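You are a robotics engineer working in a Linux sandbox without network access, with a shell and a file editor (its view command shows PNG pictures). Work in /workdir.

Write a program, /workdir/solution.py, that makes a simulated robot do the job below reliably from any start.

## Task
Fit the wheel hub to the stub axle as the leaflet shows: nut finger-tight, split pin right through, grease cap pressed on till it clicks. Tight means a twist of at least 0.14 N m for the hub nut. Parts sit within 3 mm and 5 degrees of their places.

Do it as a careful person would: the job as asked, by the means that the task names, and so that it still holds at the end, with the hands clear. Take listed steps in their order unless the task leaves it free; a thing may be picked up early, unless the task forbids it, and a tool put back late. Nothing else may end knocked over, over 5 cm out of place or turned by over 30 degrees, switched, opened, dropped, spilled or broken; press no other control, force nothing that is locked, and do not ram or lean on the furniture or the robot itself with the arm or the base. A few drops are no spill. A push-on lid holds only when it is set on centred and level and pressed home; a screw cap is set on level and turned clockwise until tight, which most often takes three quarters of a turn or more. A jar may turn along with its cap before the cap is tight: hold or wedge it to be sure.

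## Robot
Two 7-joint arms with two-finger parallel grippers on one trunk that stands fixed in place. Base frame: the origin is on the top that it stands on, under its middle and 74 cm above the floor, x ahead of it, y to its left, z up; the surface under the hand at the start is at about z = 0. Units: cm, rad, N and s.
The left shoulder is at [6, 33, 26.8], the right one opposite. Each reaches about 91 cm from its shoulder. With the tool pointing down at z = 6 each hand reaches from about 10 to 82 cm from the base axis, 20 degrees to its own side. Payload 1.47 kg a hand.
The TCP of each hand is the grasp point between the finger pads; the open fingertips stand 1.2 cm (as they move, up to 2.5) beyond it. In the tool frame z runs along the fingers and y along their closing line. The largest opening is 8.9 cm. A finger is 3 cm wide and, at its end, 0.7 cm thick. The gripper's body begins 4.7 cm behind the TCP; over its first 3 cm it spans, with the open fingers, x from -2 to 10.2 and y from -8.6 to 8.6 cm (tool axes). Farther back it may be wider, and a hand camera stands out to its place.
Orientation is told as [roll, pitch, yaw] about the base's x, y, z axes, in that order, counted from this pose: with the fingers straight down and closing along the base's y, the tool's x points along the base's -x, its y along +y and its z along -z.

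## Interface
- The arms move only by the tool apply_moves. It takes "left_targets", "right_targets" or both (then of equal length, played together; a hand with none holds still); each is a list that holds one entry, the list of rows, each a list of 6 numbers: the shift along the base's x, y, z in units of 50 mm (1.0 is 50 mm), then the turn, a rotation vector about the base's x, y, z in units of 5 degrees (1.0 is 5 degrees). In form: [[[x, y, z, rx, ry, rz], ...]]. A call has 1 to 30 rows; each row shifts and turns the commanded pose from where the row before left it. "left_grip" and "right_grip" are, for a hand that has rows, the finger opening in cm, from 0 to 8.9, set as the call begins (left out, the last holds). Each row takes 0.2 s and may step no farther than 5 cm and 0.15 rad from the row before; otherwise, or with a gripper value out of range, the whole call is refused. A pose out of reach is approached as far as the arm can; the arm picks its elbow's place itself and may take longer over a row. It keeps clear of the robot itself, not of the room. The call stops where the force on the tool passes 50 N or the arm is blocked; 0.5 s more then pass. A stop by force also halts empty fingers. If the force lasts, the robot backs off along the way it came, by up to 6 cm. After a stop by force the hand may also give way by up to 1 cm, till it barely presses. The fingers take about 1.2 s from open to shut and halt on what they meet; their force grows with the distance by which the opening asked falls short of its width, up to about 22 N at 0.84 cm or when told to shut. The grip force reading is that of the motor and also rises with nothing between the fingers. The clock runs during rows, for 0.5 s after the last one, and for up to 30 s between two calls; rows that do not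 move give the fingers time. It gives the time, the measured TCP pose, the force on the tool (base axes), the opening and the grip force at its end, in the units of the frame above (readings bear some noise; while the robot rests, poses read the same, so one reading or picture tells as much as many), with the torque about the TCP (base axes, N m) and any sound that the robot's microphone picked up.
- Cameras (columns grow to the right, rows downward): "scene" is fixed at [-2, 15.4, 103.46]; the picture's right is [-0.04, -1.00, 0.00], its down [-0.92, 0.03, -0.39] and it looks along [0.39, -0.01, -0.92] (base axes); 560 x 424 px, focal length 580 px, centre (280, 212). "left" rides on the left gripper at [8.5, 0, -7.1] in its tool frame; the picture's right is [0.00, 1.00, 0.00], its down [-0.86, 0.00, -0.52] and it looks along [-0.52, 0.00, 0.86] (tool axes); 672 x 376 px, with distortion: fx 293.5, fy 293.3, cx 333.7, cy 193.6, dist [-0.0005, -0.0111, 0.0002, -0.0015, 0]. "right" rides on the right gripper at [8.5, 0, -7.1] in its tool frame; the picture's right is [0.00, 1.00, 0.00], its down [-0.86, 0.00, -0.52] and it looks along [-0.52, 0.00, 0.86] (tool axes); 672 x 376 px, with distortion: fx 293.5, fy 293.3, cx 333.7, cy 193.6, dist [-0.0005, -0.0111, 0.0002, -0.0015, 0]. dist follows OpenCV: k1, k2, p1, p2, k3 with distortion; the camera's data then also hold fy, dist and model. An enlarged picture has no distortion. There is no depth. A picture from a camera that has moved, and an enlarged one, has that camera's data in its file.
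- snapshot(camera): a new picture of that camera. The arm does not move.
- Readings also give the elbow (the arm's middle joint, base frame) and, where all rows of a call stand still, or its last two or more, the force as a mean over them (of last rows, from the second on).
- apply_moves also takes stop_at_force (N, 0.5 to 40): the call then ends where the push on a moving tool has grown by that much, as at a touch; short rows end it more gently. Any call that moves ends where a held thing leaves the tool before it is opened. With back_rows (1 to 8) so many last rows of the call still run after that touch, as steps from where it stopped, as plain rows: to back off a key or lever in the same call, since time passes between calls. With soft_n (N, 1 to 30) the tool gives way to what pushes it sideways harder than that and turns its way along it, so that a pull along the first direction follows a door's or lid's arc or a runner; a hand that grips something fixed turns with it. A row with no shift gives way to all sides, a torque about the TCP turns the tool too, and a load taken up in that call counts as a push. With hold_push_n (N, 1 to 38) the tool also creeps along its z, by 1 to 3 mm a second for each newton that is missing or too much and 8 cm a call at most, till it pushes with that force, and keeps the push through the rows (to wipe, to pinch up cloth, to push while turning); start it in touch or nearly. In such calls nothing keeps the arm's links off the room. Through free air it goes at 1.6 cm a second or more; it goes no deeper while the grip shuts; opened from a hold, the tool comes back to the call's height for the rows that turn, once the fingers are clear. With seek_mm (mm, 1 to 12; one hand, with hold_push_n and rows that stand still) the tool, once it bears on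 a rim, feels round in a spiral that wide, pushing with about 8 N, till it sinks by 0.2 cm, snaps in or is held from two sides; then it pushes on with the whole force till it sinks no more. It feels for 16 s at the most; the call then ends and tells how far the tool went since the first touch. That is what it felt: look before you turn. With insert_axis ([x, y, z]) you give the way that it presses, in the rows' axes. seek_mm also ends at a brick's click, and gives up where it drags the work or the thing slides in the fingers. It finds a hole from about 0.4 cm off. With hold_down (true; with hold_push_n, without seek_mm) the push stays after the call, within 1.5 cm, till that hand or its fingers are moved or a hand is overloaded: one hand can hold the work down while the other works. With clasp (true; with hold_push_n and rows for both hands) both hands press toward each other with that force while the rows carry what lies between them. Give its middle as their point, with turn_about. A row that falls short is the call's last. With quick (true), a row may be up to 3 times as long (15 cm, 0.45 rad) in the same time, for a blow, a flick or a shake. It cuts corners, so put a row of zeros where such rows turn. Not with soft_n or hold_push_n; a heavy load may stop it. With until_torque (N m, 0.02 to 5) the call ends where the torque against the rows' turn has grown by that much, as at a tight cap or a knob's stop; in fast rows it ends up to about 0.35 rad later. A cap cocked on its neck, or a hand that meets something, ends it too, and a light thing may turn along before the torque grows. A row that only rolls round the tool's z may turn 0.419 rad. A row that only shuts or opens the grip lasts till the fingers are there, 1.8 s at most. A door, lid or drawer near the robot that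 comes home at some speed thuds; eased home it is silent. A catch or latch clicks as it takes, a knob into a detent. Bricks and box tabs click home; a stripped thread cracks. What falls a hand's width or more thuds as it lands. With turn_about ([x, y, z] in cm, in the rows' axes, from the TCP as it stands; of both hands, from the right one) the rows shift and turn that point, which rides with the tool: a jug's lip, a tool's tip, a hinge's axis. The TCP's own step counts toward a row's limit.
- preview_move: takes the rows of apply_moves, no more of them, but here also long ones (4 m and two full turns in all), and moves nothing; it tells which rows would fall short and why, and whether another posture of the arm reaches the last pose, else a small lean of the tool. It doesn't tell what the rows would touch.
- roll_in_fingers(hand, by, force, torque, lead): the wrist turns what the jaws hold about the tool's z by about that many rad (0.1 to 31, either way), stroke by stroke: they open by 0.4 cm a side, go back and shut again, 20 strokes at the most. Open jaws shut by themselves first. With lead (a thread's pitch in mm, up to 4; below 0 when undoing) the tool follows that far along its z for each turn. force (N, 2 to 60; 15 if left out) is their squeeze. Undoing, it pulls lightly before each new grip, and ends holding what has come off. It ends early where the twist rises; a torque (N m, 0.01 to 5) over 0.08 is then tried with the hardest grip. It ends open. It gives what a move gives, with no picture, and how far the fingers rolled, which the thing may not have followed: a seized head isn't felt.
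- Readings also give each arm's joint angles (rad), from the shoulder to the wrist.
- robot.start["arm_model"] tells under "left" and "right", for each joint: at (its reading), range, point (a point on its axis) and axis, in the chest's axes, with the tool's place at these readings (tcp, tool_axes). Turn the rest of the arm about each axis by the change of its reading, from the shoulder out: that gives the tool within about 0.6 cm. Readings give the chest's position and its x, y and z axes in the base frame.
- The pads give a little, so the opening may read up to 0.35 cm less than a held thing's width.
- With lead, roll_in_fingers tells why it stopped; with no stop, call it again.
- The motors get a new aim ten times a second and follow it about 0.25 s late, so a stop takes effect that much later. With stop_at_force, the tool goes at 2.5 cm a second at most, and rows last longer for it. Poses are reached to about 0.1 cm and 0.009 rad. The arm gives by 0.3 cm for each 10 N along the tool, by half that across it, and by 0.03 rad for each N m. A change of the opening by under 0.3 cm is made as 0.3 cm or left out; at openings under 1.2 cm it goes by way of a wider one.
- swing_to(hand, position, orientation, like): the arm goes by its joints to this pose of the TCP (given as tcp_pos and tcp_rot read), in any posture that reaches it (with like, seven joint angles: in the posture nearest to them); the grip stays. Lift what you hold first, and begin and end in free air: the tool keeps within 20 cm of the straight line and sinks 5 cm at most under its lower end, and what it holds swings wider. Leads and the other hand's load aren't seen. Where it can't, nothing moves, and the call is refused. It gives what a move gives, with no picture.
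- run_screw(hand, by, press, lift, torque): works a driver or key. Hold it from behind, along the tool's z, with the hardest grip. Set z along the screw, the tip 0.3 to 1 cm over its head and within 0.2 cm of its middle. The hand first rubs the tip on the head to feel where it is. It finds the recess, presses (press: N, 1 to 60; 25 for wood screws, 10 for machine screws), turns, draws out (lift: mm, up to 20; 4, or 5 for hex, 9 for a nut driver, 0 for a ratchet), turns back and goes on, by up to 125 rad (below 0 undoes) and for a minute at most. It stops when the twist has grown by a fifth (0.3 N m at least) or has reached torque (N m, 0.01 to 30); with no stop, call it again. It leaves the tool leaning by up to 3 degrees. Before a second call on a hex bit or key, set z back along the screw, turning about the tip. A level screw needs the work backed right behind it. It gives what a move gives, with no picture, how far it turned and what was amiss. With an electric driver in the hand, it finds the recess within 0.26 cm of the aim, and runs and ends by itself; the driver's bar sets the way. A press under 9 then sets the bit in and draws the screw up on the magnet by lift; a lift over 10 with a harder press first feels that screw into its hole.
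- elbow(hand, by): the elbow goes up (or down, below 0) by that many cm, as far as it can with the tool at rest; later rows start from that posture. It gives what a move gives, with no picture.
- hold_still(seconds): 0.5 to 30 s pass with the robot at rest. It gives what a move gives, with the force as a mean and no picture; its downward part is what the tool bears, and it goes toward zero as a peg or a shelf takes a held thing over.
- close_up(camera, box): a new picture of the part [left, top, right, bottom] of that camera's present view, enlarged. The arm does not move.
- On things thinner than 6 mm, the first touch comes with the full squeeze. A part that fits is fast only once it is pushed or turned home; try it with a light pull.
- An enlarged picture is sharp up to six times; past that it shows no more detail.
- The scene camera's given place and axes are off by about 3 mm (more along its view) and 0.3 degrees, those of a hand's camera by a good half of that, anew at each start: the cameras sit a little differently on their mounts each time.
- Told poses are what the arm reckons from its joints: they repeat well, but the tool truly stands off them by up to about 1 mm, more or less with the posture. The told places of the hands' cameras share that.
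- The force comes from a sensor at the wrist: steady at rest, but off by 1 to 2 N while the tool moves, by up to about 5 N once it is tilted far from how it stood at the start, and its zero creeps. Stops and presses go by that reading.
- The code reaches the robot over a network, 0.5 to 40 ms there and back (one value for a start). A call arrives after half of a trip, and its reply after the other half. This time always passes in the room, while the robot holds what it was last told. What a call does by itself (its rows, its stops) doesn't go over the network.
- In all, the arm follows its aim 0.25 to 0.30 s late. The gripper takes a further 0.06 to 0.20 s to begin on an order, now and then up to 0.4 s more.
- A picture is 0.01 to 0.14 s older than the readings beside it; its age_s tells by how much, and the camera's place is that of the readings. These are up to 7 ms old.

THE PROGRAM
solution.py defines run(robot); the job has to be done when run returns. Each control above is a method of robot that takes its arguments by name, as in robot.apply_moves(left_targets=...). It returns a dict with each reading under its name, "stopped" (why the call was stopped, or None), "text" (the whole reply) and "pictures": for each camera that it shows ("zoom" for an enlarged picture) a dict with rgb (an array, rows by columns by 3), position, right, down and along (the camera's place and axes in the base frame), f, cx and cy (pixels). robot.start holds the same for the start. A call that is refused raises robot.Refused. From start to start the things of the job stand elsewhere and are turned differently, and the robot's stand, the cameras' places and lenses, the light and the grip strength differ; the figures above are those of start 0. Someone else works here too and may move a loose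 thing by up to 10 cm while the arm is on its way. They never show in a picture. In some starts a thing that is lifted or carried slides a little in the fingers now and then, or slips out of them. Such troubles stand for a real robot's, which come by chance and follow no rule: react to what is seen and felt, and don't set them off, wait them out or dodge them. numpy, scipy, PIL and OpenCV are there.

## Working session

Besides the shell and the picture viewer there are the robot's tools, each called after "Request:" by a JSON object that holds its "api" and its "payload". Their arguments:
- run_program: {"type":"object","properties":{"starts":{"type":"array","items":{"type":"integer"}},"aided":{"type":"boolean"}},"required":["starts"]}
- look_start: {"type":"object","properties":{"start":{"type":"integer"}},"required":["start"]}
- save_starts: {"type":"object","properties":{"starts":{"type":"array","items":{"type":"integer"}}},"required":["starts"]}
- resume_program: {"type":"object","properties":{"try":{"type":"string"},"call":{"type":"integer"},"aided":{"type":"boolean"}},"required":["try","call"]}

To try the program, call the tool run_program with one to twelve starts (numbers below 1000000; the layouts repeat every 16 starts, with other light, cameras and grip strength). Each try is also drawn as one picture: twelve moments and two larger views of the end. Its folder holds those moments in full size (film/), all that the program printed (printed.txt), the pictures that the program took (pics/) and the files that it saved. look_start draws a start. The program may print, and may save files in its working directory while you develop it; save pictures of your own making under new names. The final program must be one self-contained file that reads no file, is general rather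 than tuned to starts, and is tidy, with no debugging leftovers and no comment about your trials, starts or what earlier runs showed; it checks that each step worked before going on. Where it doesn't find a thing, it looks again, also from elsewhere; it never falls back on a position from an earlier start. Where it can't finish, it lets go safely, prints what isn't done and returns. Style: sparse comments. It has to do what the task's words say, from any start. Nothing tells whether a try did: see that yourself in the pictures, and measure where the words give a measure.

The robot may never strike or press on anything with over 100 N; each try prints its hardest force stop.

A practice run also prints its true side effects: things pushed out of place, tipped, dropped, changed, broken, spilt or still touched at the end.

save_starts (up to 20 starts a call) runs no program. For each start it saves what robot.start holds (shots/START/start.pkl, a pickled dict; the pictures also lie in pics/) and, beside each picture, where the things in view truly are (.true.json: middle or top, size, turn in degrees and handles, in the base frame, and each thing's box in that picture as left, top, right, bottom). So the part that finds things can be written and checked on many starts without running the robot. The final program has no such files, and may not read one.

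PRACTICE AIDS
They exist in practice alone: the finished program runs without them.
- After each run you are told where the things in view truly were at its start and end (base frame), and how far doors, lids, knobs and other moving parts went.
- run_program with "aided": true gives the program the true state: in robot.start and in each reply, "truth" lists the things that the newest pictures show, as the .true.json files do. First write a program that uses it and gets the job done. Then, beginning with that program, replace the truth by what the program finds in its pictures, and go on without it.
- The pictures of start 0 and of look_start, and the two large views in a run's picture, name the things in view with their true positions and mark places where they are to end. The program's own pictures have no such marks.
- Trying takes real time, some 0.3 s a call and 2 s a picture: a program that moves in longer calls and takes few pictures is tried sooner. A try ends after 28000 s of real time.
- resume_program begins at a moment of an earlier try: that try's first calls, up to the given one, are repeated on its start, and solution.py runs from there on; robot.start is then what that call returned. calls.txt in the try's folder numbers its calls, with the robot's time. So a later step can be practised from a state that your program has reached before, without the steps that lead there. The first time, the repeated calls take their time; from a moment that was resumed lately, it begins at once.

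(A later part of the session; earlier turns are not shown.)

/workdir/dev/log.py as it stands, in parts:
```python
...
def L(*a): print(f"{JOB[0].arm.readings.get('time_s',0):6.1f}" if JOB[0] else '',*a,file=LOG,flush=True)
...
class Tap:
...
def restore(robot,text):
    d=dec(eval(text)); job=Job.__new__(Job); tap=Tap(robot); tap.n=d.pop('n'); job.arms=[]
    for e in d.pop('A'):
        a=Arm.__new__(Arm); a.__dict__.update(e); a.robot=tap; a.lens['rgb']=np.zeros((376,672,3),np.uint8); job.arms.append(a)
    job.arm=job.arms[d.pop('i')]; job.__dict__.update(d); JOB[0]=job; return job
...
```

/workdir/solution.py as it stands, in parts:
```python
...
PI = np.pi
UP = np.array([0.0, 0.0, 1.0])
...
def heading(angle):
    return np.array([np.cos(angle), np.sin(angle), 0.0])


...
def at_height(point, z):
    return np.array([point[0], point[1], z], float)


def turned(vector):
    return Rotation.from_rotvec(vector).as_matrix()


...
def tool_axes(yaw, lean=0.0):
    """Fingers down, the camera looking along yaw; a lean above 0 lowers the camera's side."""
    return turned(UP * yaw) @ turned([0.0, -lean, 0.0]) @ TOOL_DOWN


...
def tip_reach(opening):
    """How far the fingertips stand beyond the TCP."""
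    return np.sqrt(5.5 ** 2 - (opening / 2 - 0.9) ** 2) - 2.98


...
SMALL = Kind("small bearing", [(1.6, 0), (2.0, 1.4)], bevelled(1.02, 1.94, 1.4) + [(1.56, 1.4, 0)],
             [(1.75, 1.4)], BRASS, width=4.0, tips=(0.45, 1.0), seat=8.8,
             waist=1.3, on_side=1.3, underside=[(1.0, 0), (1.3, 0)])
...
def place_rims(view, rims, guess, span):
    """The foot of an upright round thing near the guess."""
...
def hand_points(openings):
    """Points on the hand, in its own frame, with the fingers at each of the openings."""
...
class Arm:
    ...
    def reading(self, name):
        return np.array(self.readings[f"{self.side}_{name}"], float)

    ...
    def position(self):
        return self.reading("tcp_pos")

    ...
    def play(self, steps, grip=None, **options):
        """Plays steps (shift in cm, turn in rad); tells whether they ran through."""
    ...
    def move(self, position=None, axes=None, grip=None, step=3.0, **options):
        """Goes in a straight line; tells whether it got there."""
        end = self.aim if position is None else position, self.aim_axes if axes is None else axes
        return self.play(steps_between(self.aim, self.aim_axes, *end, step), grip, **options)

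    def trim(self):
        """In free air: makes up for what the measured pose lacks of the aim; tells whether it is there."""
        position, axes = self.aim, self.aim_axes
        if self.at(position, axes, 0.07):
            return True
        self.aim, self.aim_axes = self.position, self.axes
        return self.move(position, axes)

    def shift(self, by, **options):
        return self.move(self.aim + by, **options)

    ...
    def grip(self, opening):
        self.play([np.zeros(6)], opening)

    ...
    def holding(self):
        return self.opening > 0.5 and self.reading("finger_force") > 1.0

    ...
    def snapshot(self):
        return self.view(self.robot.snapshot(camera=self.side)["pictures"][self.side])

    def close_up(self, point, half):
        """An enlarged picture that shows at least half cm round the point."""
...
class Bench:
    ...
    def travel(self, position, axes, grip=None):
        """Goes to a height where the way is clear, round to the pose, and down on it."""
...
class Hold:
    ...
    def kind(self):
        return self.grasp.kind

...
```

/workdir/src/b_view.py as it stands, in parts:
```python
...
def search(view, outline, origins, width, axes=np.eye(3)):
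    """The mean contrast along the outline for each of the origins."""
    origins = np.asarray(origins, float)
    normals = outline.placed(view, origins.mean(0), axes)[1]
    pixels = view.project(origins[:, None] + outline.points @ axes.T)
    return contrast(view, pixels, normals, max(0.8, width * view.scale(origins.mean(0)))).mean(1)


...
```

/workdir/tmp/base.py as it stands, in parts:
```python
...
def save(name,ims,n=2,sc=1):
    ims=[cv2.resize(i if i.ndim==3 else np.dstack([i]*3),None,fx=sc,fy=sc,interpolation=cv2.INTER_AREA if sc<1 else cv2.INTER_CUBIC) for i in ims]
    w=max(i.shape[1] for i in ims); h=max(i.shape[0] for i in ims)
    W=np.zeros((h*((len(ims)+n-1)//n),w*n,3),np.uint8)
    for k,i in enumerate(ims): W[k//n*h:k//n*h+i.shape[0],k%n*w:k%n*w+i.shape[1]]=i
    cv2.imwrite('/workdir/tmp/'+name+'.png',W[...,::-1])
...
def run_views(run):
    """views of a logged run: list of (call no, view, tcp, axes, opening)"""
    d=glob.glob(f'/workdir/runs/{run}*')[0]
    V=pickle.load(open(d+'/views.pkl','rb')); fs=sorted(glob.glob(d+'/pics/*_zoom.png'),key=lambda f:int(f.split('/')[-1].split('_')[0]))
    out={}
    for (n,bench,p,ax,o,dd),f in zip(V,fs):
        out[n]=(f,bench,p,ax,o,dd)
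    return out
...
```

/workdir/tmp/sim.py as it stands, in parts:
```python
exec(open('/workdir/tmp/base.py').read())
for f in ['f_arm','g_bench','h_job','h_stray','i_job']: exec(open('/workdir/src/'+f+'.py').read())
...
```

```bash
cd /workdir && cat > tmp/sh.py <<'P'
# sh.py run n1 n2 ... : zoom pictures at or just before those calls
exec(open('/workdir/tmp/base.py').read())
ims=[]
for a in sys.argv[1:]:
    run,ns=a.split(':'); V=run_views(run)
    for n in ns.split(','):
        m=max(k for k in V if k<=int(n)); im=np.array(Image.open(V[m][0]).convert('RGB'))[:,110:560].copy()
        cv2.putText(im,f'{run[-2:]}:{m}',(5,22),0,0.8,(255,255,0),2); ims.append(im)
save('m',ims,4,0.75)
P
python3 tmp/sh.py 047_start75:326,345,372,369,612,609 047_start81:386,383; dev/rl 047_start75 1151 1930 170 | grep -v fit_stray | cut -c1-150 | head -50
```

```text
1151.8 #617 [57.99,-24.15,2.68] F [-0.4,0.1,1.0] ['st 7: touch']
1172.7 #625 [58.17,-24.15,3.25] F [-0.1,-0.2,0.0] ['st 5: touch']
1177.7 set_down #627 at [58.13 -24.12 2.66] [-222.01 5.73]
1177.7 turn_up -> [58. -24. 0.92] #627p[58.63 -24.7 10.27] F[-0.2 0.1 0.] o4.91 g0.1
1200.0 track_down -> <thrust washer [57.9 -24.36 0.86] -158.4 q0.63 t29> #641 TRUE [57.8,-24.4,1.1] z[-0.1,2.2] yaw -138.0 tilt 29
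1200.0 plan_snatch -> right <snatch [57.83 -24.26 2.83] [-52.51 0.] w3.6> 
1217.8 #646 [57.8,-24.27,2.71] F [0.4,0.3,0.6] ['st 7: touch']
1243.0 #654 [57.86,-23.86,3.33] F [-0.1,0.3,0.0] ['st 4: touch']
1248.1 set_down #656 at [57.84 -23.93 2.68] [-202.51 -5.73]
1248.1 turn_up -> [58. -24. 0.94] #656p[57.21 -23.66 10.34] F[-0.1 0.4 0.1] o4.91 g0.0
1271.3 track_down -> <thrust washer [58.16 -23.68 0.86] 76.1 q0.71 t30> #671 TRUE [58.2,-23.8,1.1] z[-0.2,2.4] yaw 75.0 tilt 29
1271.3 plan_snatch -> right <snatch [58.27 -23.74 2.82] [-27.56 0.] w3.6> 
1287.7 #676 [58.26,-23.77,2.72] F [-0.3,0.0,1.0] ['st 7: touch']
1313.7 #684 [58.21,-24.04,3.29] F [0.0,0.2,0.8] ['st 5: touch']
1318.7 set_down #686 at [58.15 -24.08 2.68] [-207.56 5.73]
1318.7 turn_up -> [58. -24. 0.95] #686p[58.73 -24.42 10.27] F[0.1 0.3 0.1] o4.96 g0.1
1342.0 track_down -> <thrust washer [57.84 -24.29 0.8] -146.6 q0.74 t29> #701 TRUE [57.7,-24.3,1.1] z[-0.2,2.4] yaw -105.0 tilt 29
1342.0 plan_snatch -> right <snatch [56.87 -23.73 3.07] [-209.9 0.] w3.6> 
1358.8 #706 [56.79,-23.73,3.41] F [-0.3,0.3,-0.2] ['st 5: touch']
1362.5 #709 [56.78,-23.71,3.72] F [-0.1,0.8,0.4] ['st 1: LEFT']
1362.9 !! turn_up : a part slipped out of the fingers p[56.78 -23.71 3.72] F[-0.1 0.8 0.4] o0.0 g17.4
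1387.2 track_down -> <thrust washer [58.72 -23.59 0.77] -96.4 q0.72 t28> #723 TRUE [58.6,-23.6,1.1] z[-0.1,2.3] yaw -121.0 tilt 30
1387.2 plan_snatch -> right <snatch [59.08 -23.75 2.66] [-204.25 17.19] w3.6> 
1398.4 #727 [59.49,-24.03,3.93] F [-0.4,0.5,1.4] ['st 30: touch']
1406.9 !! seize : NOTROUND p[60.94 -24.71 9.16] F[0. 0.5 0.2] o4.89 g0.0
1432.8 track_down -> <thrust washer [58.71 -23.57 0.83] -100.2 q0.75 t30> #746 TRUE [58.6,-23.6,1.1] z[-0.1,2.3] yaw -121.0 tilt 30
1432.8 plan_snatch -> right <snatch [59.5 -23.95 2.79] [-25.32 0.] w3.6> 
1450.6 #752 [59.59,-23.89,3.62] F [-0.1,0.3,1.3] ['st 4: touch']
1453.1 !! seize : NOTROUND p[59.5 -23.97 9.78] F[0.4 0.5 -0.1] o4.89 g0.0
1484.2 track_down -> <thrust washer [58.78 -23.55 0.81] -112.4 q0.72 t30> #772 TRUE [58.7,-23.6,1.1] z[-0.1,2.3] yaw -121.0 tilt 30
1484.2 plan_snatch -> right <snatch [58.2 -23.27 2.69] [-205.91 -17.19] w3.6> 
1500.5 #776 [57.94,-23.24,3.54] F [-0.2,0.4,0.7] ['st 3: touch']
1503.0 !! seize : NOTROUND p[56.22 -22.5 9.38] F[0. 0.5 0.2] o4.89 g0.1
1504.8 !! recover : the thrust washer could not be stood upright p[56.24 -22.51 9.36] F[0.1 0.6 0.2] o4.89 g0.0
1531.9 track_down -> <thrust washer [58.85 -23.5 0.75] -142.0 q0.77 t28> #796 TRUE [58.7,-23.5,1.1] z[-0.1,2.3] yaw -122.0 tilt 30
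1531.9 plan_snatch -> right <snatch [58.74 -23.45 2.71] [-202.71 0.] w3.6> 
1549.5 #801 [58.79,-23.47,3.62] F [-0.1,0.2,1.4] ['st 3: touch']
1551.8 !! seize : NOTROUND p[58.73 -23.47 9.69] F[-0.3 0.2 0.4] o4.89 g0.1
1575.3 track_down -> <thrust washer [58.86 -23.49 0.84] -100.0 q0.75 t30> #817 TRUE [58.8,-23.5,1.1] z[-0.1,2.3] yaw -122.0 tilt 30
1575.3 plan_snatch -> right <snatch [58.75 -23.44 2.8] [-24.54 0.] w3.6> 
1593.0 #822 [58.81,-23.45,3.62] F [-0.3,0.2,1.6] ['st 3: touch']
1595.5 !! seize : NOTROUND p[58.74 -23.35 9.83] F[0.1 0.1 0.7] o4.89 g0.1
1625.2 track_down -> <thrust washer [58.94 -23.46 0.82] -122.0 q0.74 t28> #841 TRUE [58.8,-23.5,1.1] z[-0.1,2.3] yaw -122.0 tilt 30
1625.2 plan_snatch -> right <snatch [58.98 -23.48 3.05] [-23.02 -34.38] w3.6> 
1644.7 #846 [59.6,-23.79,4.06] F [-0.2,0.4,1.8] ['st 3: touch']
1646.8 !! seize : NOTROUND p[62.66 -25.13 8.72] F[0.3 0.5 0.2] o4.89 g0.1
1696.7 track_down -> <thrust washer [58.87 -23.35 0.83] -137.8 q0.75 t30> #874 TRUE [58.8,-23.4,1.1] z[-0.1,2.3] yaw -122.0 tilt 29
1696.7 plan_snatch -> right <snatch [58.35 -22.97 2.71] [-219.58 -17.19] w3.6> 
1715.1 #878 [58.03,-22.84,3.69] F [-0.1,-0.2,1.6] ['st 3: touch']
1717.3 !! seize : NOTROUND p[56.56 -21.68 9.32] F[0.3 0.5 0.1] o4.89 g0.1
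```

View /workdir/tmp/m.png

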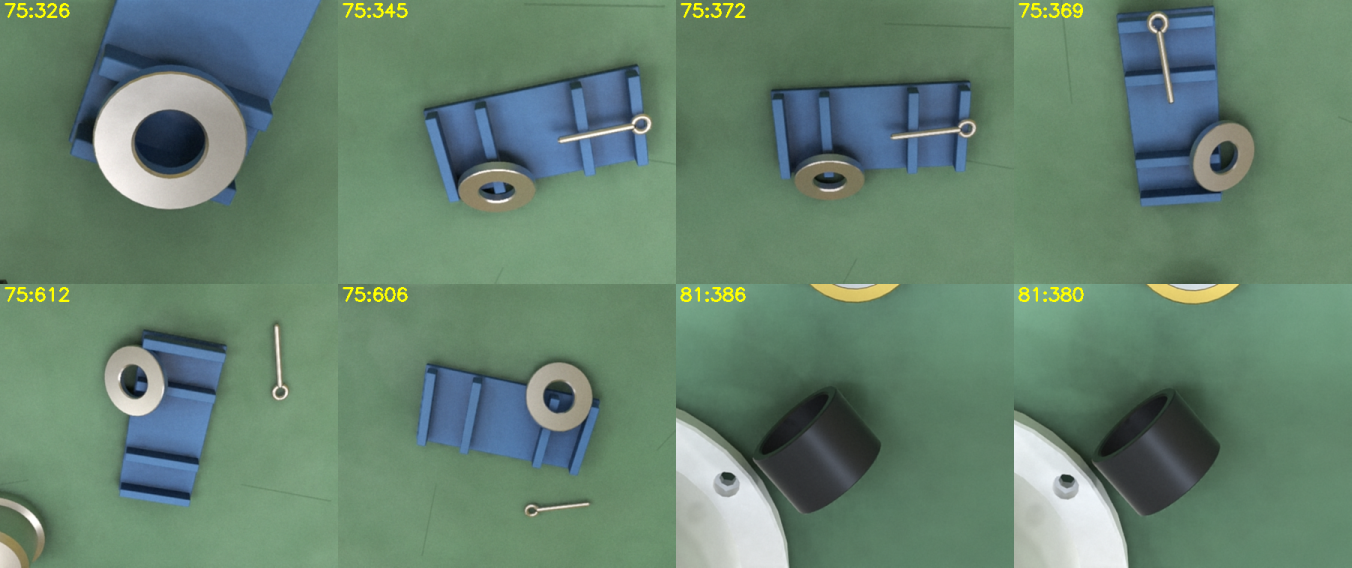

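```bash
cd /workdir && sed -i "s/grep -vE 'note ->/grep -vE 'fit_stray|approach|note ->/" dev/rl; dev/rl 047_start80 94 1560 150 | cut -c1-150 | head -60
```

```text
 94.2 HACK DROP grease seal way 2/9
 94.2 !! slide_on : hack grease seal p[34.63 21.63 19.26] F[0.2 0.2 0.2] o6.64 g0.1
 349.8 track_down -> <grease seal [37.03 39.87 0.08] -1.8 q0.84 t1> #228 TRUE [37.0,39.9,0.4] z[0.0,0.7] yaw -146.0 tilt 0
 361.6 #236 [37.11,39.88,1.89] F [-0.1,0.1,0.3] ['st 15: touch']
 369.7 pick -> <hold [0.02 -0. 2.57] pitch -0.1 yaw -0.3> p[37.06 39.91 9.87] F[-0.1 -0.1 -0.7] o4.04 g2.3
 383.3 lower foot [-0.03 -0.03 6.02] p[33.86 12.67 8.57] F[0.1 -0.1 0.] o5.56 g28.0
 386.2 fit ======== grease seal #251
 400.3 pick -> <hold [-1.74 -1.89 3.24] pitch 37.3 yaw 0.1> p[54.25 27.27 9.4] F[0.1 0. -1.1] o0.76 g28.0
 404.9 HACK DROP large bearing way 6/13
 404.9 !! slide_on : hack large bearing p[35.34 13.66 20.66] F[0. 0.3 -0.3] o5.76 g0.2
 775.0 track_down -> <large bearing [35.08 33.02 1.49] -7.8 q0.52 t178> #416 TRUE [35.1,33.1,0.8] z[0.0,1.5] yaw 73.0 tilt 180
 775.0 plan_snatch -> left <snatch [35.15 32.55 2.92] [-261.3 17.19] w4.8> 
 817.5 #429 [32.77,41.5,3.22] F [0.2,-0.2,-1.1] ['st 7: touch']
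 822.7 set_down #431 at [32.77 41.55 3.19] [-231.3 -57.3]
 822.7 turn_up -> [34. 40. 2.17] #431p[28.96 46.21 7.06] F[0.2 -0.4 -0.5] o6.16 g0.2
 848.4 track_down -> <large bearing [33.65 40.62 2.36] 53.9 q0.49 t104> #445 TRUE [34.1,40.1,2.2] z[-1.1,5.5] yaw 67.0 tilt 103
 848.4 plan_snatch -> left <snatch [33.71 40.54 3.94] [-232.26 0.] w4.8> 
 891.9 #458 [35.14,38.58,2.39] F [0.5,0.5,0.3] ['st 7: touch']
 897.5 set_down #460 at [35.13 38.53 2.39] [-52.26 -63.03]
 897.5 turn_up -> [34. 40. 2.16] #460p[38.95 33.6 5.5] F[0.3 0.5 0.] o6.16 g0.1
 925.1 track_down -> <large bearing [34.14 39.96 0.02] -17.7 q0.68 t1> #475 TRUE [34.1,40.0,0.8] z[0.0,1.5] yaw 151.0 tilt 0
 944.3 pick -> <hold [-1.76 -1.83 3.17] pitch 37.4 yaw 0.1> p[33.64 35.12 9.27] F[0.5 0.6 -1.6] o0.76 g27.7
 957.4 lower foot [0.03 -0.06 12.16] p[32.45 12.66 16.07] F[0.5 0.1 -0.9] o0.76 g27.9
 973.3 press_down #502
 974.9 fit ======== large bearing #504
 989.9 pick -> <hold [-0.01 -0. 3.04] pitch -0.2 yaw -0.1> p[37.25 23.25 10.1] F[0.4 0.1 -1.1] o3.4 g28.2
 997.9 #522 [33.9,12.69,11.18] F [0.4,0.6,-1.0] ['st 22: touch']
1004.7 lower foot [0.04 -0.02 6.52] p[33.93 12.7 9.59] F[-1. 2. 4.9] o3.4 g27.9
1008.0 fit ======== bearing spacer #526
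1023.0 pick -> <hold [0.02 -0. 5.69] pitch -0.0 yaw 179.7> p[47.86 13.81 12.65] F[0.8 0.4 -9.4] o5.2 g27.3
1040.3 #550 [33.89,12.8,10.82] F [1.7,-0.6,-9.2] ['st 1: touch']
1041.4 lower foot [0.03 0.03 5.09] p[33.89 12.8 10.82] F[1.7 -0.6 -9.2] o5.2 g27.9
1044.3 fit ======== wheel hub #553
1059.2 pick -> <hold [-0.05 0. 2.88] pitch 0.1 yaw -0.1> p[46.45 41.82 10.01] F[0.6 0.3 -1.4] o4.04 g27.8
1062.6 #565 [35.89,14.57,19.7] F [0.9,0.0,-0.1] ['heard: thud']
1063.8 HACK DROP small bearing way 7/12
1063.8 !! slide_on : hack small bearing p[35.89 14.57 19.7] F[0.9 0. -0.1] o5.04 g0.0
1091.6 track_down -> <small bearing [43.74 26.64 1.56] 7.3 q0.47 t172> #586 TRUE [43.8,26.6,0.7] z[0.0,1.4] yaw 102.0 tilt 180
1091.6 plan_snatch -> left <snatch [43.31 25.62 3.87] [-240. 37.51] w0.8> 
1114.7 #594 [43.74,24.9,5.03] F [0.6,0.6,-0.3] ['st 2: LEFT']
1115.7 !! turn_up : a part slipped out of the fingers p[43.74 24.9 5.03] F[0.6 0.6 -0.3] o0.0 g21.5
1141.1 track_down -> <small bearing [43.64 26.28 1.61] -118.7 q0.47 t170> #609 TRUE [43.6,26.4,0.7] z[0.0,1.4] yaw 101.0 tilt 180
1141.1 plan_snatch -> left <snatch [42.51 26.43 3.92] [-60. 37.51] w0.8> 
1163.2 #616 [42.05,27.53,5.45] F [0.3,0.1,-0.2] ['st 2: LEFT']
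1164.3 !! turn_up : a part slipped out of the fingers p[42.05 27.53 5.45] F[0.3 0.1 -0.2] o0.0 g23.2
1192.6 track_down -> <small bearing [43.48 27.07 1.52] -85.2 q0.50 t177> #631 TRUE [43.4,27.1,0.7] z[0.0,1.4] yaw 114.0 tilt 180
1192.6 plan_snatch -> left <snatch [44.51 26.98 3.83] [-240. 37.51] w0.8> 
1231.2 #644 [46.89,30.96,3.69] F [0.7,0.1,-0.2] ['st 2: touch']
1235.7 set_down #646 at [46.88 30.99 2.72] [-261.98 -51.85]
1235.7 turn_up -> [46. 28. 2.1] #646p[46.07 36.43 8.07] F[0.7 0.4 0.] o1.88 g0.0
1258.4 track_down -> <small bearing [46.73 32.18 1.53] -48.6 q0.51 t174> #657 TRUE [46.7,32.2,0.7] z[0.0,1.4] yaw 114.0 tilt 180
1258.4 plan_snatch -> left <snatch [45.79 31.56 3.84] [90. 37.51] w0.8> 
1297.8 #670 [43.72,34.15,2.7] F [0.1,0.2,0.3] ['st 7: touch']
1303.5 set_down #672 at [43.74 34.15 2.72] [-248.02 -51.85]
1303.5 turn_up -> [46. 32. 2.1] #672p[41.58 39.24 7.02] F[0.5 0.2 -0.7] o1.88 g0.0
1328.6 track_down -> <small bearing [47.51 32.09 1.52] -27.1 q0.49 t174> #686 TRUE [47.5,32.1,0.7] z[0.0,1.4] yaw 109.0 tilt 180
1328.6 plan_snatch -> left <snatch [48.34 31.46 3.82] [90. 37.51] w0.8> 
1354.1 #694 [48.13,30.55,5.25] F [0.7,0.4,-0.7] ['st 2: LEFT']
1355.1 !! turn_up : a part slipped out of the fingers p[48.13 30.55 5.25] F[0.7 0.4 -0.7] o0.0 g22.0
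1379.7 track_down -> <small bearing [47.99 31.55 1.51] -40.7 q0.51 t174> #707 TRUE [48.0,31.6,0.7] z[0.0,1.4] yaw 111.0 tilt 180
```

```bash
cd /workdir && dev/rl 047_start80 1560 2110 150 | head -40;  dev/rl 047_start80 2540 2950 150 | head -30
```

```text
1563.9 pick -> <hold [-0.02 0. 2.59] pitch -0.1 yaw -0.2> p[30.16 -6.74 11.1] F[0.2 0. -1.1] o3.56 g28.1
1566.5 #797 [33.82,5.86,19.54] F [0.5,0.4,-0.8] ['heard: thud']
1567.6 HACK DROP thrust washer way 4/12
1567.6 !! slide_on : hack thrust washer p[33.82 5.86 19.54] F[0.5 0.4 -0.8] o4.56 g0.0
1595.1 track_down -> <thrust washer [34.73 1.54 -0.02] -168.9 q0.67> #819 TRUE [34.7,1.6,0.2] z[0.0,0.5] yaw -90.0 tilt 0
1619.5 !! pick : the fingers missed the thrust washer p[34.77 0.55 9.77] F[0.2 -0.2 -0.7] o4.84 g0.0
1642.4 track_down -> <thrust washer [35.68 1.48 0.01] 150.5 q0.70 t1> #844 TRUE [35.7,1.5,0.2] z[0.0,0.5] yaw -85.0 tilt 0
1668.9 pick -> <hold [0.48 -0. 2.64] pitch -0.1 yaw 0.0> p[36.02 1.34 9.71] F[0.3 -0.4 -0.8] o3.6 g27.9
1682.0 lower foot [0.01 -0.02 10.27] p[33.6 13.03 12.95] F[0.8 -0.3 -1.2] o3.6 g28.2
1684.7 fit ======== thrust washer #864
1698.2 pick -> <hold [-0. 0. 2.72] pitch 0.0 yaw -59.8> p[12.61 5.98 9.76] F[-0.1 0.1 -0.3] o2.4 g28.0
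1705.3 #881 [33.95,12.71,14.44] F [0.2,0.0,0.3] ['st 9: touch']
1707.7 lower foot [0.06 0. 11.7] p[33.95 12.71 14.44] F[0.2 0. 0.3] o2.4 g27.7
1793.5 #922 [33.91,12.69,13.64] F [-0.2,-0.3,-0.2] ['st 7: the torque grew by the amount asked']
1806.2 fit ======== hub nut #932
1821.9 pick -> <hold [-0.08 0. 2.6] pitch 0.1 yaw -89.9> p[18.16 12.07 9.72] F[0.4 0. -0.8] o3.28 g27.6
1824.1 #945 [28.48,11.38,19.5] F [0.5,-0.2,-0.4] ['heard: thud']
1825.2 HACK DROP nut lock way 1/7
1825.2 !! slide_on : hack nut lock p[28.48 11.38 19.5] F[0.5 -0.2 -0.4] o4.28 g0.1
1851.0 track_down -> <nut lock [20.97 11.51 0.02] 126.8 q0.48 t2> #963 TRUE [21.0,11.6,0.9] z[0.0,1.7] yaw 94.0 tilt 0
1875.9 pick -> <hold [-0. -0. 2.59] pitch 0.1 yaw 54.8> p[20.96 11.53 9.65] F[0.5 0. -1.1] o3.24 g28.4
1887.2 #980 [33.99,12.63,13.66] F [-0.2,0.2,0.0] ['st 11: touch']
1890.2 lower foot [0.04 -0.06 11.06] p[33.99 12.63 13.66] F[-0.2 0.2 0.] o3.24 g28.0
1892.7 fit ======== nut lock #983
1903.0 #990 [26.17,-14.83,3.84] F [-0.1,0.4,0.6] ['st 10: touch']
1909.2 pick -> <hold [-1.28 0. 2.52] pitch -0.1 yaw -0.0> p[26.12 -14.75 10.92] F[-0.2 0. -0.4] o0.96 g27.4
1910.3 HACK DROP split pin rise
1910.3 !! insert_pin : hack split pin p[26.12 -14.76 18.94] F[0.5 -0.2 -0.1] o2.0 g0.1
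1939.7 track_down -> <split pin [24.91 -9.37 -0.03] -108.3 q0.62 t5> #1012 TRUE [24.4,-10.8,0.2] z[0.0,0.3] yaw 70.0 tilt 0
1939.7 plan_snatch -> left <snatch [24.46 -10.37 3.08] [-93.17 -34.38] w1.0> 
1951.6 #1015 [24.56,-11.1,4.12] F [-0.1,0.1,0.3] ['st 30: touch']
1959.8 !! seize : NOTROUND p[24.37 -14.35 8.94] F[0. -0.1 -0.1] o2.32 g0.1
1989.6 track_down -> <split pin [24.89 -9.39 0.02] -107.8 q0.51 t10> #1036 TRUE [24.4,-10.8,0.2] z[0.0,0.3] yaw 70.0 tilt 0
1989.6 plan_snatch -> left <snatch [24.45 -9.57 2.76] [87.23 17.19] w1.0> 
2005.9 #1041 [24.37,-9.85,4.18] F [0.4,0.2,-0.1] ['st 30: touch']
2013.3 !! seize : NOTROUND p[24.3 -11.5 9.41] F[0.1 -0.1 -0.6] o2.32 g0.1
2043.0 track_down -> <split pin [24.93 -9.37 0.11] -110.7 q0.56 t8> #1060 TRUE [24.4,-10.8,0.2] z[0.0,0.3] yaw 70.0 tilt 0
2043.0 plan_snatch -> left <snatch [24.58 -8.84 2.4] [-95.6 0.] w1.0> 
2052.6 #1063 [24.63,-8.86,3.85] F [-0.1,-0.3,-0.3] ['st 30: touch']
2060.1 !! seize : NOTROUND p[24.55 -8.8 9.41] F[0. 0. -0.4] o2.36 g0.1
2540.1 #1298 [24.56,-10.11,4.04] F [0.2,0.0,0.1] ['st 30: touch']
2547.8 !! seize : NOTROUND p[23.75 -11.59 9.46] F[0.3 0.2 -0.8] o2.36 g0.0
2575.9 track_down -> <split pin [24.95 -9.37 0.08] -110.7 q0.59 t5> #1318 TRUE [24.4,-10.8,0.2] z[0.0,0.3] yaw 70.0 tilt 0
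2575.9 plan_snatch -> left <snatch [24.12 -11.2 2.97] [-125.68 34.38] w1.0> 
2595.0 #1322 [24.46,-10.97,3.6] F [0.3,0.6,-0.3] ['st 5: touch']
2597.7 !! seize : NOTROUND p[26.57 -8.03 8.71] F[0.6 0.1 -0.3] o2.28 g0.0
2621.4 track_down -> <split pin [24.85 -9.25 -0.18] -113.0 q0.57 t7> #1339 TRUE [24.4,-10.8,0.2] z[0.0,0.3] yaw 70.0 tilt 0
2633.9 #1346 [25.13,-8.5,3.07] F [0.4,0.1,-0.3] ['st 6: touch']
2636.9 !! pick : the hand could not get at the split pin p[24.71 -9.53 10.09] F[0.1 0.4 -0.6] o2.24 g0.0
2665.2 track_down -> <split pin [24.96 -9.38 0.15] -110.7 q0.59 t10> #1367 TRUE [24.4,-10.8,0.2] z[0.0,0.3] yaw 70.0 tilt 0
2665.2 plan_snatch -> left <snatch [24.52 -9.55 2.75] [-95.37 -17.19] w1.0> 
2684.5 #1371 [24.68,-9.65,3.24] F [0.5,0.5,0.0] ['st 5: touch']
2703.1 #1379 [18.85,-3.86,2.6] F [0.5,0.1,-0.2] ['st 7: touch']
2709.0 set_down #1381 at [18.88 -3.84 2.7] [-185.37 -5.73]
2709.0 turn_up -> [18. -4. 0.31] #1381p[18.15 -3.79 9.61] F[0.5 0.2 -0.7] o2.28 g0.1
2734.8 track_down -> <split pin [24.89 -9.37 0.01] -107.9 q0.51 t1> #1399 TRUE [24.4,-10.8,0.2] z[0.0,0.3] yaw 70.0 tilt 0
2734.8 plan_snatch -> left <snatch [24.44 -10.38 3.06] [87.11 34.38] w1.0> 
2749.5 #1402 [24.52,-11.19,4.23] F [0.4,0.4,-0.2] ['st 30: touch']
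2757.2 !! seize : NOTROUND p[24.29 -14.31 8.74] F[0. 0.8 -0.8] o2.36 g0.1
2790.6 track_down -> <split pin [24.94 -9.37 0.07] -110.6 q0.61 t5> #1425 TRUE [24.4,-10.8,0.2] z[0.0,0.3] yaw 70.0 tilt 0
2790.6 plan_snatch -> left <snatch [24.58 -8.84 2.44] [84.45 0.] w1.0> 
2808.9 #1430 [24.62,-8.86,2.55] F [0.0,0.3,-0.3] ['st 6: touch']
2813.1 #1433 [24.6,-8.85,3.74] F [0.1,0.4,-0.7] ['st 2: LEFT']
2813.9 !! turn_up : a part slipped out of the fingers p[24.6 -8.85 3.74] F[0.1 0.4 -0.7] o0.0 g22.2
2846.7 track_down -> <split pin [24.62 -9.32 -0.] -104.2 q0.64 t4> #1454 TRUE [24.2,-10.8,0.2] z[0.0,0.3] yaw 74.0 tilt 0
2862.2 #1462 [25.02,-8.13,2.55] F [0.1,-0.1,-0.6] ['st 9: touch']
2868.1 pick -> <hold [1.27 -0. 2.51] pitch -0.3 yaw -179.9> p[25.02 -8.05 9.6] F[0.2 0. -1.1] o0.96 g28.2
2888.4 insert_pin p[31.98 10.76 18.96] F[0.2 0. -1.1] o1.92 g0.1
2892.8 pin_in_hole -> <split pin [32.84 11.58 12.06] 45.0 q0.69> 0.13 #1482A0.45[32.93 11.76 12.06]t0 B0.69[32.84 11.58 12.06]t17TRUE [33.9,12.8,12.2]
2907.1 push #1491
```

```bash
cd /workdir && dev/rl 047_start80 1379 1545 150 | grep -E 'track|snatch|set_down|!!'; echo; dev/rl 047_start75 1990 5200 150 | grep -E 'track|snatch|set_down|!!|HACK|====|tip_rest|get_free' | cut -c1-140
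```

```text
1379.7 track_down -> <small bearing [47.99 31.55 1.51] -40.7 q0.51 t174> #707 TRUE [48.0,31.6,0.7] z[0.0,1.4] yaw 111.0 tilt 180
1379.7 plan_snatch -> left <snatch [47.06 30.92 3.81] [90. 37.51] w0.8> 
1425.3 set_down #723 at [43.74 34.15 2.72] [-248.02 -51.85]
1451.3 track_down -> <small bearing [45.73 32.86 1.72] 33.7 q0.60 t77> #739 TRUE [46.0,32.3,1.8] z[-0.9,4.6] yaw -127.0 tilt 78
1451.3 plan_snatch -> left <snatch [46.29 31.72 3.73] [-243.91 0.] w3.9> 
1493.4 set_down #753 at [45.39 33.24 2.43] [-243.91 -63.03]
1518.1 track_down -> <small bearing [46.1 31.85 -0.01] 156.0 q0.76 t1> #767 TRUE [46.1,31.9,0.7] z[0.0,1.4] yaw -87.0 tilt 0

1996.4 HACK DROP hub nut way 3/7
1996.4 !! slide_on : hack hub nut p[36.81 -15.56 19.6] F[0.2 0.2 0.7] o3.44 g0.0
2022.8 track_down -> <hub nut [27.47 -31.59 -0.12] 63.4 q0.60 t2> #1043 TRUE [27.5,-31.6,0.5] z[0.0,1.0] yaw -86.0 tilt 0
2042.0 !! pick : a part slipped out of the fingers p[28.53 -31.52 9.8] F[0. 0.2 0.7] o0.0 g11.5
2067.0 track_down -> <hub nut [31.03 -31.78 -0.1] 0.2 q0.57 t3> #1068 TRUE [31.0,-31.8,0.5] z[0.0,1.0] yaw -91.0 tilt 0
2199.7 fit ======== hub nut #1139
2218.2 HACK DROP nut lock way 5/9
2218.2 !! slide_on : hack nut lock p[36.67 -15.47 19.41] F[0. 0.2 0.6] o4.28 g0.0
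2328.0 track_down -> <nut lock [41.34 -13.29 8.07] -13.2 q0.49> #1196 TRUE [41.4,-13.3,8.9] z[8.1,9.8] yaw -61.0 tilt 0
2328.0 plan_snatch -> right <snatch [42.05 -12.59 10.84] [-135.63 0.] w3.3> 
2392.0 set_down #1211 at [54.7 -20.72 2.78] [-225.63 0.]
2415.6 track_down -> <nut lock [54.02 -19.99 1.28] 133.9 q0.52 t1> #1225 TRUE [54.0,-20.1,2.2] z[1.3,3.0] yaw -151.0 tilt 0
2447.2 fit ======== nut lock #1245
2479.6 track_down -> <split pin [64.51 -28.51 -0.11] 73.4 q0.73 t3> #1266 TRUE [64.9,-27.1,0.2] z[0.0,0.3] yaw -107.0 tilt 180
2540.4 fit ======== split pin #1306
2556.8 !! pick : a part slipped out of the fingers p[42.18 -49.74 9.34] F[0.4 0.5 0.4] o4.16 g1.4
2579.4 track_down -> <centring ring [42.4 -49.68 -0.02] 48.5 q0.62> #1331 TRUE [42.4,-49.7,0.5] z[0.0,1.0] yaw -176.0 tilt 0
2601.8 HACK DROP centring ring way 8/12
2601.8 !! slide_on : hack centring ring p[36.75 -15.42 19.03] F[0.5 0.3 0.4] o6.92 g0.0
2953.4 track_down -> <centring ring [41.42 -22.37 0.46] 0.6 q0.42 t9> #1536 TRUE [41.5,-22.5,1.0] z[-0.2,2.1] yaw -94.0 tilt 171
2953.4 plan_snatch -> left <snatch [41.47 -22.43 2.67] [-228.61 0.] w5.9> 
2998.0 set_down #1551 at [17.87 -12.11 2.4] [-138.61 -5.73]
3009.5 get_free p[24.72 -8.4 27.01] F[0.7 -1.1 0.8] o8.88 g0.1[1.28 -0.1 -0.12 2.04 -0.04 1.18 0.64]
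3019.7 get_free p[25.58 -8.57 26.95] F[0.8 -1.1 0.8] o8.88 g0.1[1.23 -0.06 -0.09 1.99 -0.01 1.21 -0.02]
3040.0 get_free p[24.18 -4.89 24.03] F[0.8 -1. 0.4] o8.88 g0.0[1.15 -0.17 -0.03 2.19 -0. 1.13 -0.72]
3043.6 track_down -> <centring ring [19.18 -10.93 -0.02] -56.9 q0.59 t1> #1575 TRUE [19.2,-10.9,0.5] z[0.0,1.0] yaw -3.0 tilt 180
3073.6 fit ======== centring ring #1594
3090.4 HACK DROP grease cap way 0/6
3090.4 !! slide_on : hack grease cap p[40.01 -20.66 20.67] F[0.5 -1.1 1.] o5.84 g0.1
3116.4 track_down -> <grease cap [50.22 -20.22 4.33] 130.4 q0.53 t151> #1622 TRUE [51.0,-19.6,2.7] z[-0.8,6.2] yaw -78.0 tilt 150
3116.4 plan_snatch -> left <snatch [50.41 -20.1 5.42] [-147.62 0.] w5.6> 
3173.6 set_down #1639 at [23.17 6.24 3.78] [62.38 -51.57]
3511.1 get_free p[1.94 -3.13 24.02] F[1.1 -1.1 0.7] o8.88 g0.0[1.6 -0.37 0.07 2.37 0.03 1.14 0.21]
3513.6 get_free p[1.59 -3.08 24.] F[1.2 -0.8 0.5] o8.88 g0.1[1.61 -0.37 0.08 2.37 0.03 1.14 0.2]
3513.6 !! travel : the left arm was held up on its way p[1.59 -3.08 24.] F[1.2 -0.8 0.5] o8.88 g0.1
3516.3 get_free p[1.59 -3.08 24.] F[1.1 -0.9 0.8] o8.88 g0.1[1.61 -0.37 0.08 2.37 0.03 1.14 0.2]
3519.1 get_free p[1.59 -3.08 24.] F[0.9 -0.8 0.5] o8.88 g0.1[1.61 -0.37 0.08 2.37 0.03 1.14 0.2]
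3519.1 !! travel : the left arm was held up on its way p[1.59 -3.08 24.] F[0.9 -0.8 0.5] o8.88 g0.1
3521.5 get_free p[1.46 -3.02 25.] F[1. -0.7 0.6] o8.88 g0.0[1.64 -0.37 0.04 2.35 0.02 1.17 0.21]
3523.1 get_free p[1.46 -3.02 25.] F[1.3 -0.7 0.7] o8.88 g0.0[1.64 -0.37 0.04 2.35 0.02 1.17 0.21]
3523.1 !! travel : the left arm was held up on its way p[1.46 -3.02 25.] F[1.3 -0.7 0.7] o8.88 g0.0
3838.3 track_down -> <grease cap [22.68 6. 2.86] -25.5 q0.33 t98> #1901 TRUE [21.7,4.3,2.6] z[-1.4,6.7] yaw 149.0 tilt 97
3838.3 plan_snatch -> right <snatch [22.48 5.6 4.28] [-116.71 0.] w5.6> 
3882.3 set_down #1917 at [22.62 5.22 4.31] [-116.71 0.]
4350.3 track_down -> <grease cap [22.84 5.75 2.87] -28.2 q0.30 t99> #2098 TRUE [22.0,3.9,2.6] z[-1.4,6.6] yaw 148.0 tilt 97
4350.3 plan_snatch -> left <snatch [22.64 5.35 4.28] [62.53 0.] w5.6> 
4377.0 !! travel : a part slipped out of the fingers p[30.65 5.98 10.91] F[0.9 -0.1 0.2] o2.2 g1.5
4401.7 track_down -> <grease cap [27.22 3.41 3.84] -72.7 q0.60 t180> #2121 TRUE [27.2,3.5,1.9] z[0.0,3.9] yaw -125.0 tilt 180
4401.7 plan_snatch -> left <snatch [27.59 3.65 4.8] [-146.53 17.19] w5.6> 
4448.4 set_down #2136 at [28.8 13.6 3.57] [-116.53 -63.03]
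5026.4 track_down -> <grease cap [29.49 14.23 2.73] 154.7 q0.30 t94> #2370 TRUE [30.3,15.9,2.6] z[-1.0,6.3] yaw -50.0 tilt 97
5026.4 plan_snatch -> right <snatch [29.68 14.63 4.18] [-115.4 0.] w5.6> 
5079.7 set_down #2389 at [37.13 -41.83 2.49] [-115.4 -63.03]
5106.8 track_down -> <grease cap [37.64 -40.72 -0.08] -0.5 q0.50 t1> #2404 TRUE [37.6,-40.7,1.9] z[0.0,3.9] yaw 51.0 tilt 0
5152.3 fit ======== grease cap #2431
```

```bash
cd /workdir && cat > tmp/gs.py <<'P'
import glob,re,collections,sys
R=collections.defaultdict(list)
for f in sorted(sum([glob.glob(f'runs/{p}*/log.txt') for p in sys.argv[1:]],[])):
    cur=None
    for l in open(f):
        m=re.search(r'approach -> <([a-z ]+) \[\s*([-\d.]+)\s+([-\d.]+)\s+([-\d.]+).*<(left|right)( WALL)? turn (-?\d+) lean ([-\d.]+) shift ([-\d.]+)>',l)
        if m: cur=(m[1]+('^' if float(m[4])>0.6 else ''),bool(m[6]),abs(float(m[8])),abs(float(m[9])) if not m[6] else 0); continue
        if cur:
            o=None
            if 'HACK' in l or 'lower ->' in l or 'insert_pin ->' in l: o='.'
            elif 'TROUBLE' in l: o='M' if 'missed' in l else 'S' if 'slipped' in l else 'G' if 'get at' in l else 'H' if 'in the hand' in l else 'o'
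            if o: R[cur].append(o); cur=None
for k in sorted(R): c=collections.Counter(R[k]); print(k[0],'W'*k[1],k[2],k[3],dict(c))
P
python3 tmp/gs.py 03 04
```

```text
bearing spacer  0.0 0.0 {'.': 29, 'G': 1, 'M': 1}
bearing spacer  0.0 0.4 {'.': 4}
bearing spacer  0.1 0.0 {'.': 4}
bearing spacer  0.1 0.8 {'.': 1}
bearing spacer  0.12 0.0 {'.': 1}
bearing spacer  0.2 0.0 {'.': 4}
bearing spacer  0.3 0.0 {'.': 3, 'S': 1}
centring ring  0.0 0.0 {'o': 16, 'M': 1, '.': 20, 'S': 1}
centring ring  0.1 0.0 {'.': 2}
centring ring  0.2 0.0 {'.': 1}
centring ring  0.3 0.0 {'.': 3, 'M': 1}
centring ring  0.4 0.8 {'G': 1}
grease cap  0.0 0.0 {'.': 23}
grease cap  0.0 0.8 {'.': 2}
grease cap  0.12 0.0 {'.': 1}
grease cap  0.2 0.8 {'o': 1}
grease seal  0.0 0.0 {'.': 37, 'M': 1, 'G': 2, 'S': 4}
grease seal  0.0 0.4 {'H': 1}
grease seal  0.1 0.0 {'M': 1, '.': 4, 'S': 2}
grease seal  0.1 0.4 {'G': 1, '.': 1}
grease seal  0.2 0.0 {'G': 2, 'S': 3, 'M': 1, '.': 2}
grease seal  0.3 0.8 {'.': 2, 'S': 2}
hub nut  0.0 0.0 {'.': 22, 'S': 1}
hub nut  0.0 0.8 {'.': 1}
hub nut  0.1 0.0 {'.': 1, 'S': 1}
hub nut  0.1 0.4 {'.': 2}
hub nut  0.1 0.8 {'.': 1}
hub nut  0.12 0.0 {'.': 1}
hub nut  0.2 0.0 {'.': 2}
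hub nut  0.2 0.8 {'.': 1}
hub nut  0.3 0.0 {'.': 2}
large bearing  0.0 0.0 {'o': 4}
large bearing  0.0 0.8 {'o': 1}
large bearing W 0.65 0 {'o': 3, '.': 53, 'H': 1, 'M': 2, 'S': 1, 'G': 2}
nut lock  0.0 0.0 {'.': 24}
nut lock  0.0 0.4 {'.': 5}
nut lock  0.0 0.8 {'S': 1, 'H': 1, '.': 1}
nut lock  0.1 0.0 {'o': 2, 'H': 1}
nut lock  0.12 0.4 {'.': 1}
nut lock  0.2 0.0 {'.': 1, 'o': 1, 'M': 1}
nut lock^  0.0 0.0 {'.': 1}
small bearing  0.0 0.0 {'.': 27, 'S': 1, 'o': 1}
small bearing  0.0 0.8 {'G': 4, 'o': 1}
small bearing  0.1 0.0 {'o': 3}
small bearing  0.12 0.0 {'o': 2}
small bearing  0.12 0.8 {'.': 1}
small bearing  0.2 0.0 {'.': 3, 'o': 1}
small bearing  0.2 0.4 {'.': 1}
small bearing  0.3 0.0 {'.': 4}
small bearing  0.4 0.4 {'.': 1}
split pin  0.0 1.25 {'G': 2, '.': 1}
split pin  0.15 1.25 {'.': 1, 'G': 1}
split pin^  0.0 1.25 {'.': 20, 'S': 2, 'M': 2}
split pin^  0.15 1.25 {'M': 2}
thrust washer  0.0 0.0 {'G': 1, '.': 1}
thrust washer  0.0 0.4 {'.': 2}
thrust washer  0.1 0.0 {'M': 1}
thrust washer^  0.0 0.0 {'.': 30, 'S': 1, 'M': 1}
thrust washer^  0.2 0.8 {'.': 1}
wheel hub  0.0 0.0 {'.': 42, 'M': 3, 'S': 2}
```

```bash
cd /workdir && cat >> dev/log.py <<'P'
CAP_S=[2200]
_tg=Tap.__getattr__
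def tg(s,n):
    if JOB[0] and JOB[0].arm.readings.get('time_s',0)>CAP_S[0]: raise RuntimeError('time cap')
    return _tg(s,n)
Tap.__getattr__=tg
def truth_of(kind):
    key={'grease seal':'seal','large bearing':'large','small bearing':'small','bearing spacer':'spacer'}.get(kind.name,kind.name)
    return next((t for n,t in TRUE.items() if key in n),None)
def resync(job,robot):
    for a in job.arms: a.readings=robot.start; a.aim,a.aim_axes=a.position,a.axes
    CAP_S[0]=robot.start['time_s']+1500
P
cat > dev/exp_small.py <<'P'

def run(robot):
    job=restore(robot,STATE); resync(job,robot); arm=job.arm; job.loose.pop(SMALL); c=np.array([43.8,26.6,0.7])
    V=[('A',0,0,0),('A',0.3,0,0),('A',0.6,0,0)]+[('W',lean,h,tilt) for lean in(0.65,) for h in (0.35,0.5,0.62,0.85) for tilt in (0.14,0.28,0.0)]+[('W',-0.8,0.5,0.14),('W',-0.8,0.5,0.28),('W',0.4,0.4,0.14),('W',0.4,0.4,0.28)]
    for typ,lean,h,tilt in V*2:
        yaw=np.radians(90)+PI*(lean<0)
        job.travel(at_height(c,14),tool_axes(yaw),1.9 if typ=='W' else 5.2)
        v=arm.close_up(c,4); t=truth_of(SMALL)
        if abs(t['tilt']-180)>3: L('EXP ended',t); break
        c=place_rims(v,[(1.0,1.4,0),(1.3,1.4,0),(2.0,0.02,1)],at_height(t['centre'],0),0.12)+0.7*UP
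        if typ=='A':
            axes=tool_axes(yaw,lean); w=4.0; op=5.2
            p=at_height(c,0.0)-axes@[1.5*(lean>0)*0.75,0,tip_reach(w)]; p[2]=-(hand_points([w])@axes[2]).min()
        else:
            out,way=heading(yaw+PI/2),np.sign(lean); w,op=0.7,1.7
            axes=turned(tilt*np.cross(out,UP))@tool_axes(yaw,lean)
            a,b=h/np.tan(abs(lean)),h*np.tan(abs(lean)); bore=np.sqrt(max(1-((a+b)/2)**2,0.1))+h*tilt
            corner=c+bore*out+(a-b)/2*way*heading(yaw)*SGN+(0.7-h)*UP
            p=corner-axes@[way*1.5,-w/2,tip_reach(w)]
        down=axes[:,2]
        arm.move(p-3*down if typ=='A' else p+3*UP,axes,grip=op); arm.trim()
        ok=arm.move(p-0.05*UP*(typ=='A'),step=0.2,stop_at_force=3); z=arm.position[2]-p[2]
        res='';
        try:
            arm.grip(0); res+=f'o{arm.opening} Fz{arm.reading("ft_force")[2]}'; p0=arm.aim
            arm.shift(0.5*UP,step=0.25); arm.play([np.zeros(6)]*8); res+=f' up o{arm.opening}'
            if arm.holding():
                arm.shift(2*UP,step=0.5); arm.play([np.zeros(6)]*8); arm.snapshot(); t=truth_of(SMALL); res+=f' hi o{arm.opening} tilt{t["tilt"]} z{t["centre"][2]}'
                arm.move(p0+0.1*UP,step=0.3,stop_at_force=3)
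        except Dropped: res+=' DROPPED'
        L('EXP',typ,lean,h,tilt,ok,f'dz{z:.2f}',res); arm.grip(op); arm.shift(4*UP)
SGN=-1
P
dev/rs 047_start80 smallbearing dev/exp_small.py; python3 - <<'P'
import os; os.chdir('/tmp'); exec(open('/workdir/solution.py').read())
# which side of the corner is the shallow edge on?
ax=tool_axes(0,0.65); pts=np.array([[1.5,0,2.4],[-1.5,0,2.4],[1.5,0,0]])@ax.T; print(pts-pts[0])
P
```

```text
runs/047_start80/state_smallbearing.txt call 553
[[ 0.    0.    0.  ]
 [ 2.39  0.    1.82]
 [-1.45  0.    1.91]]
```

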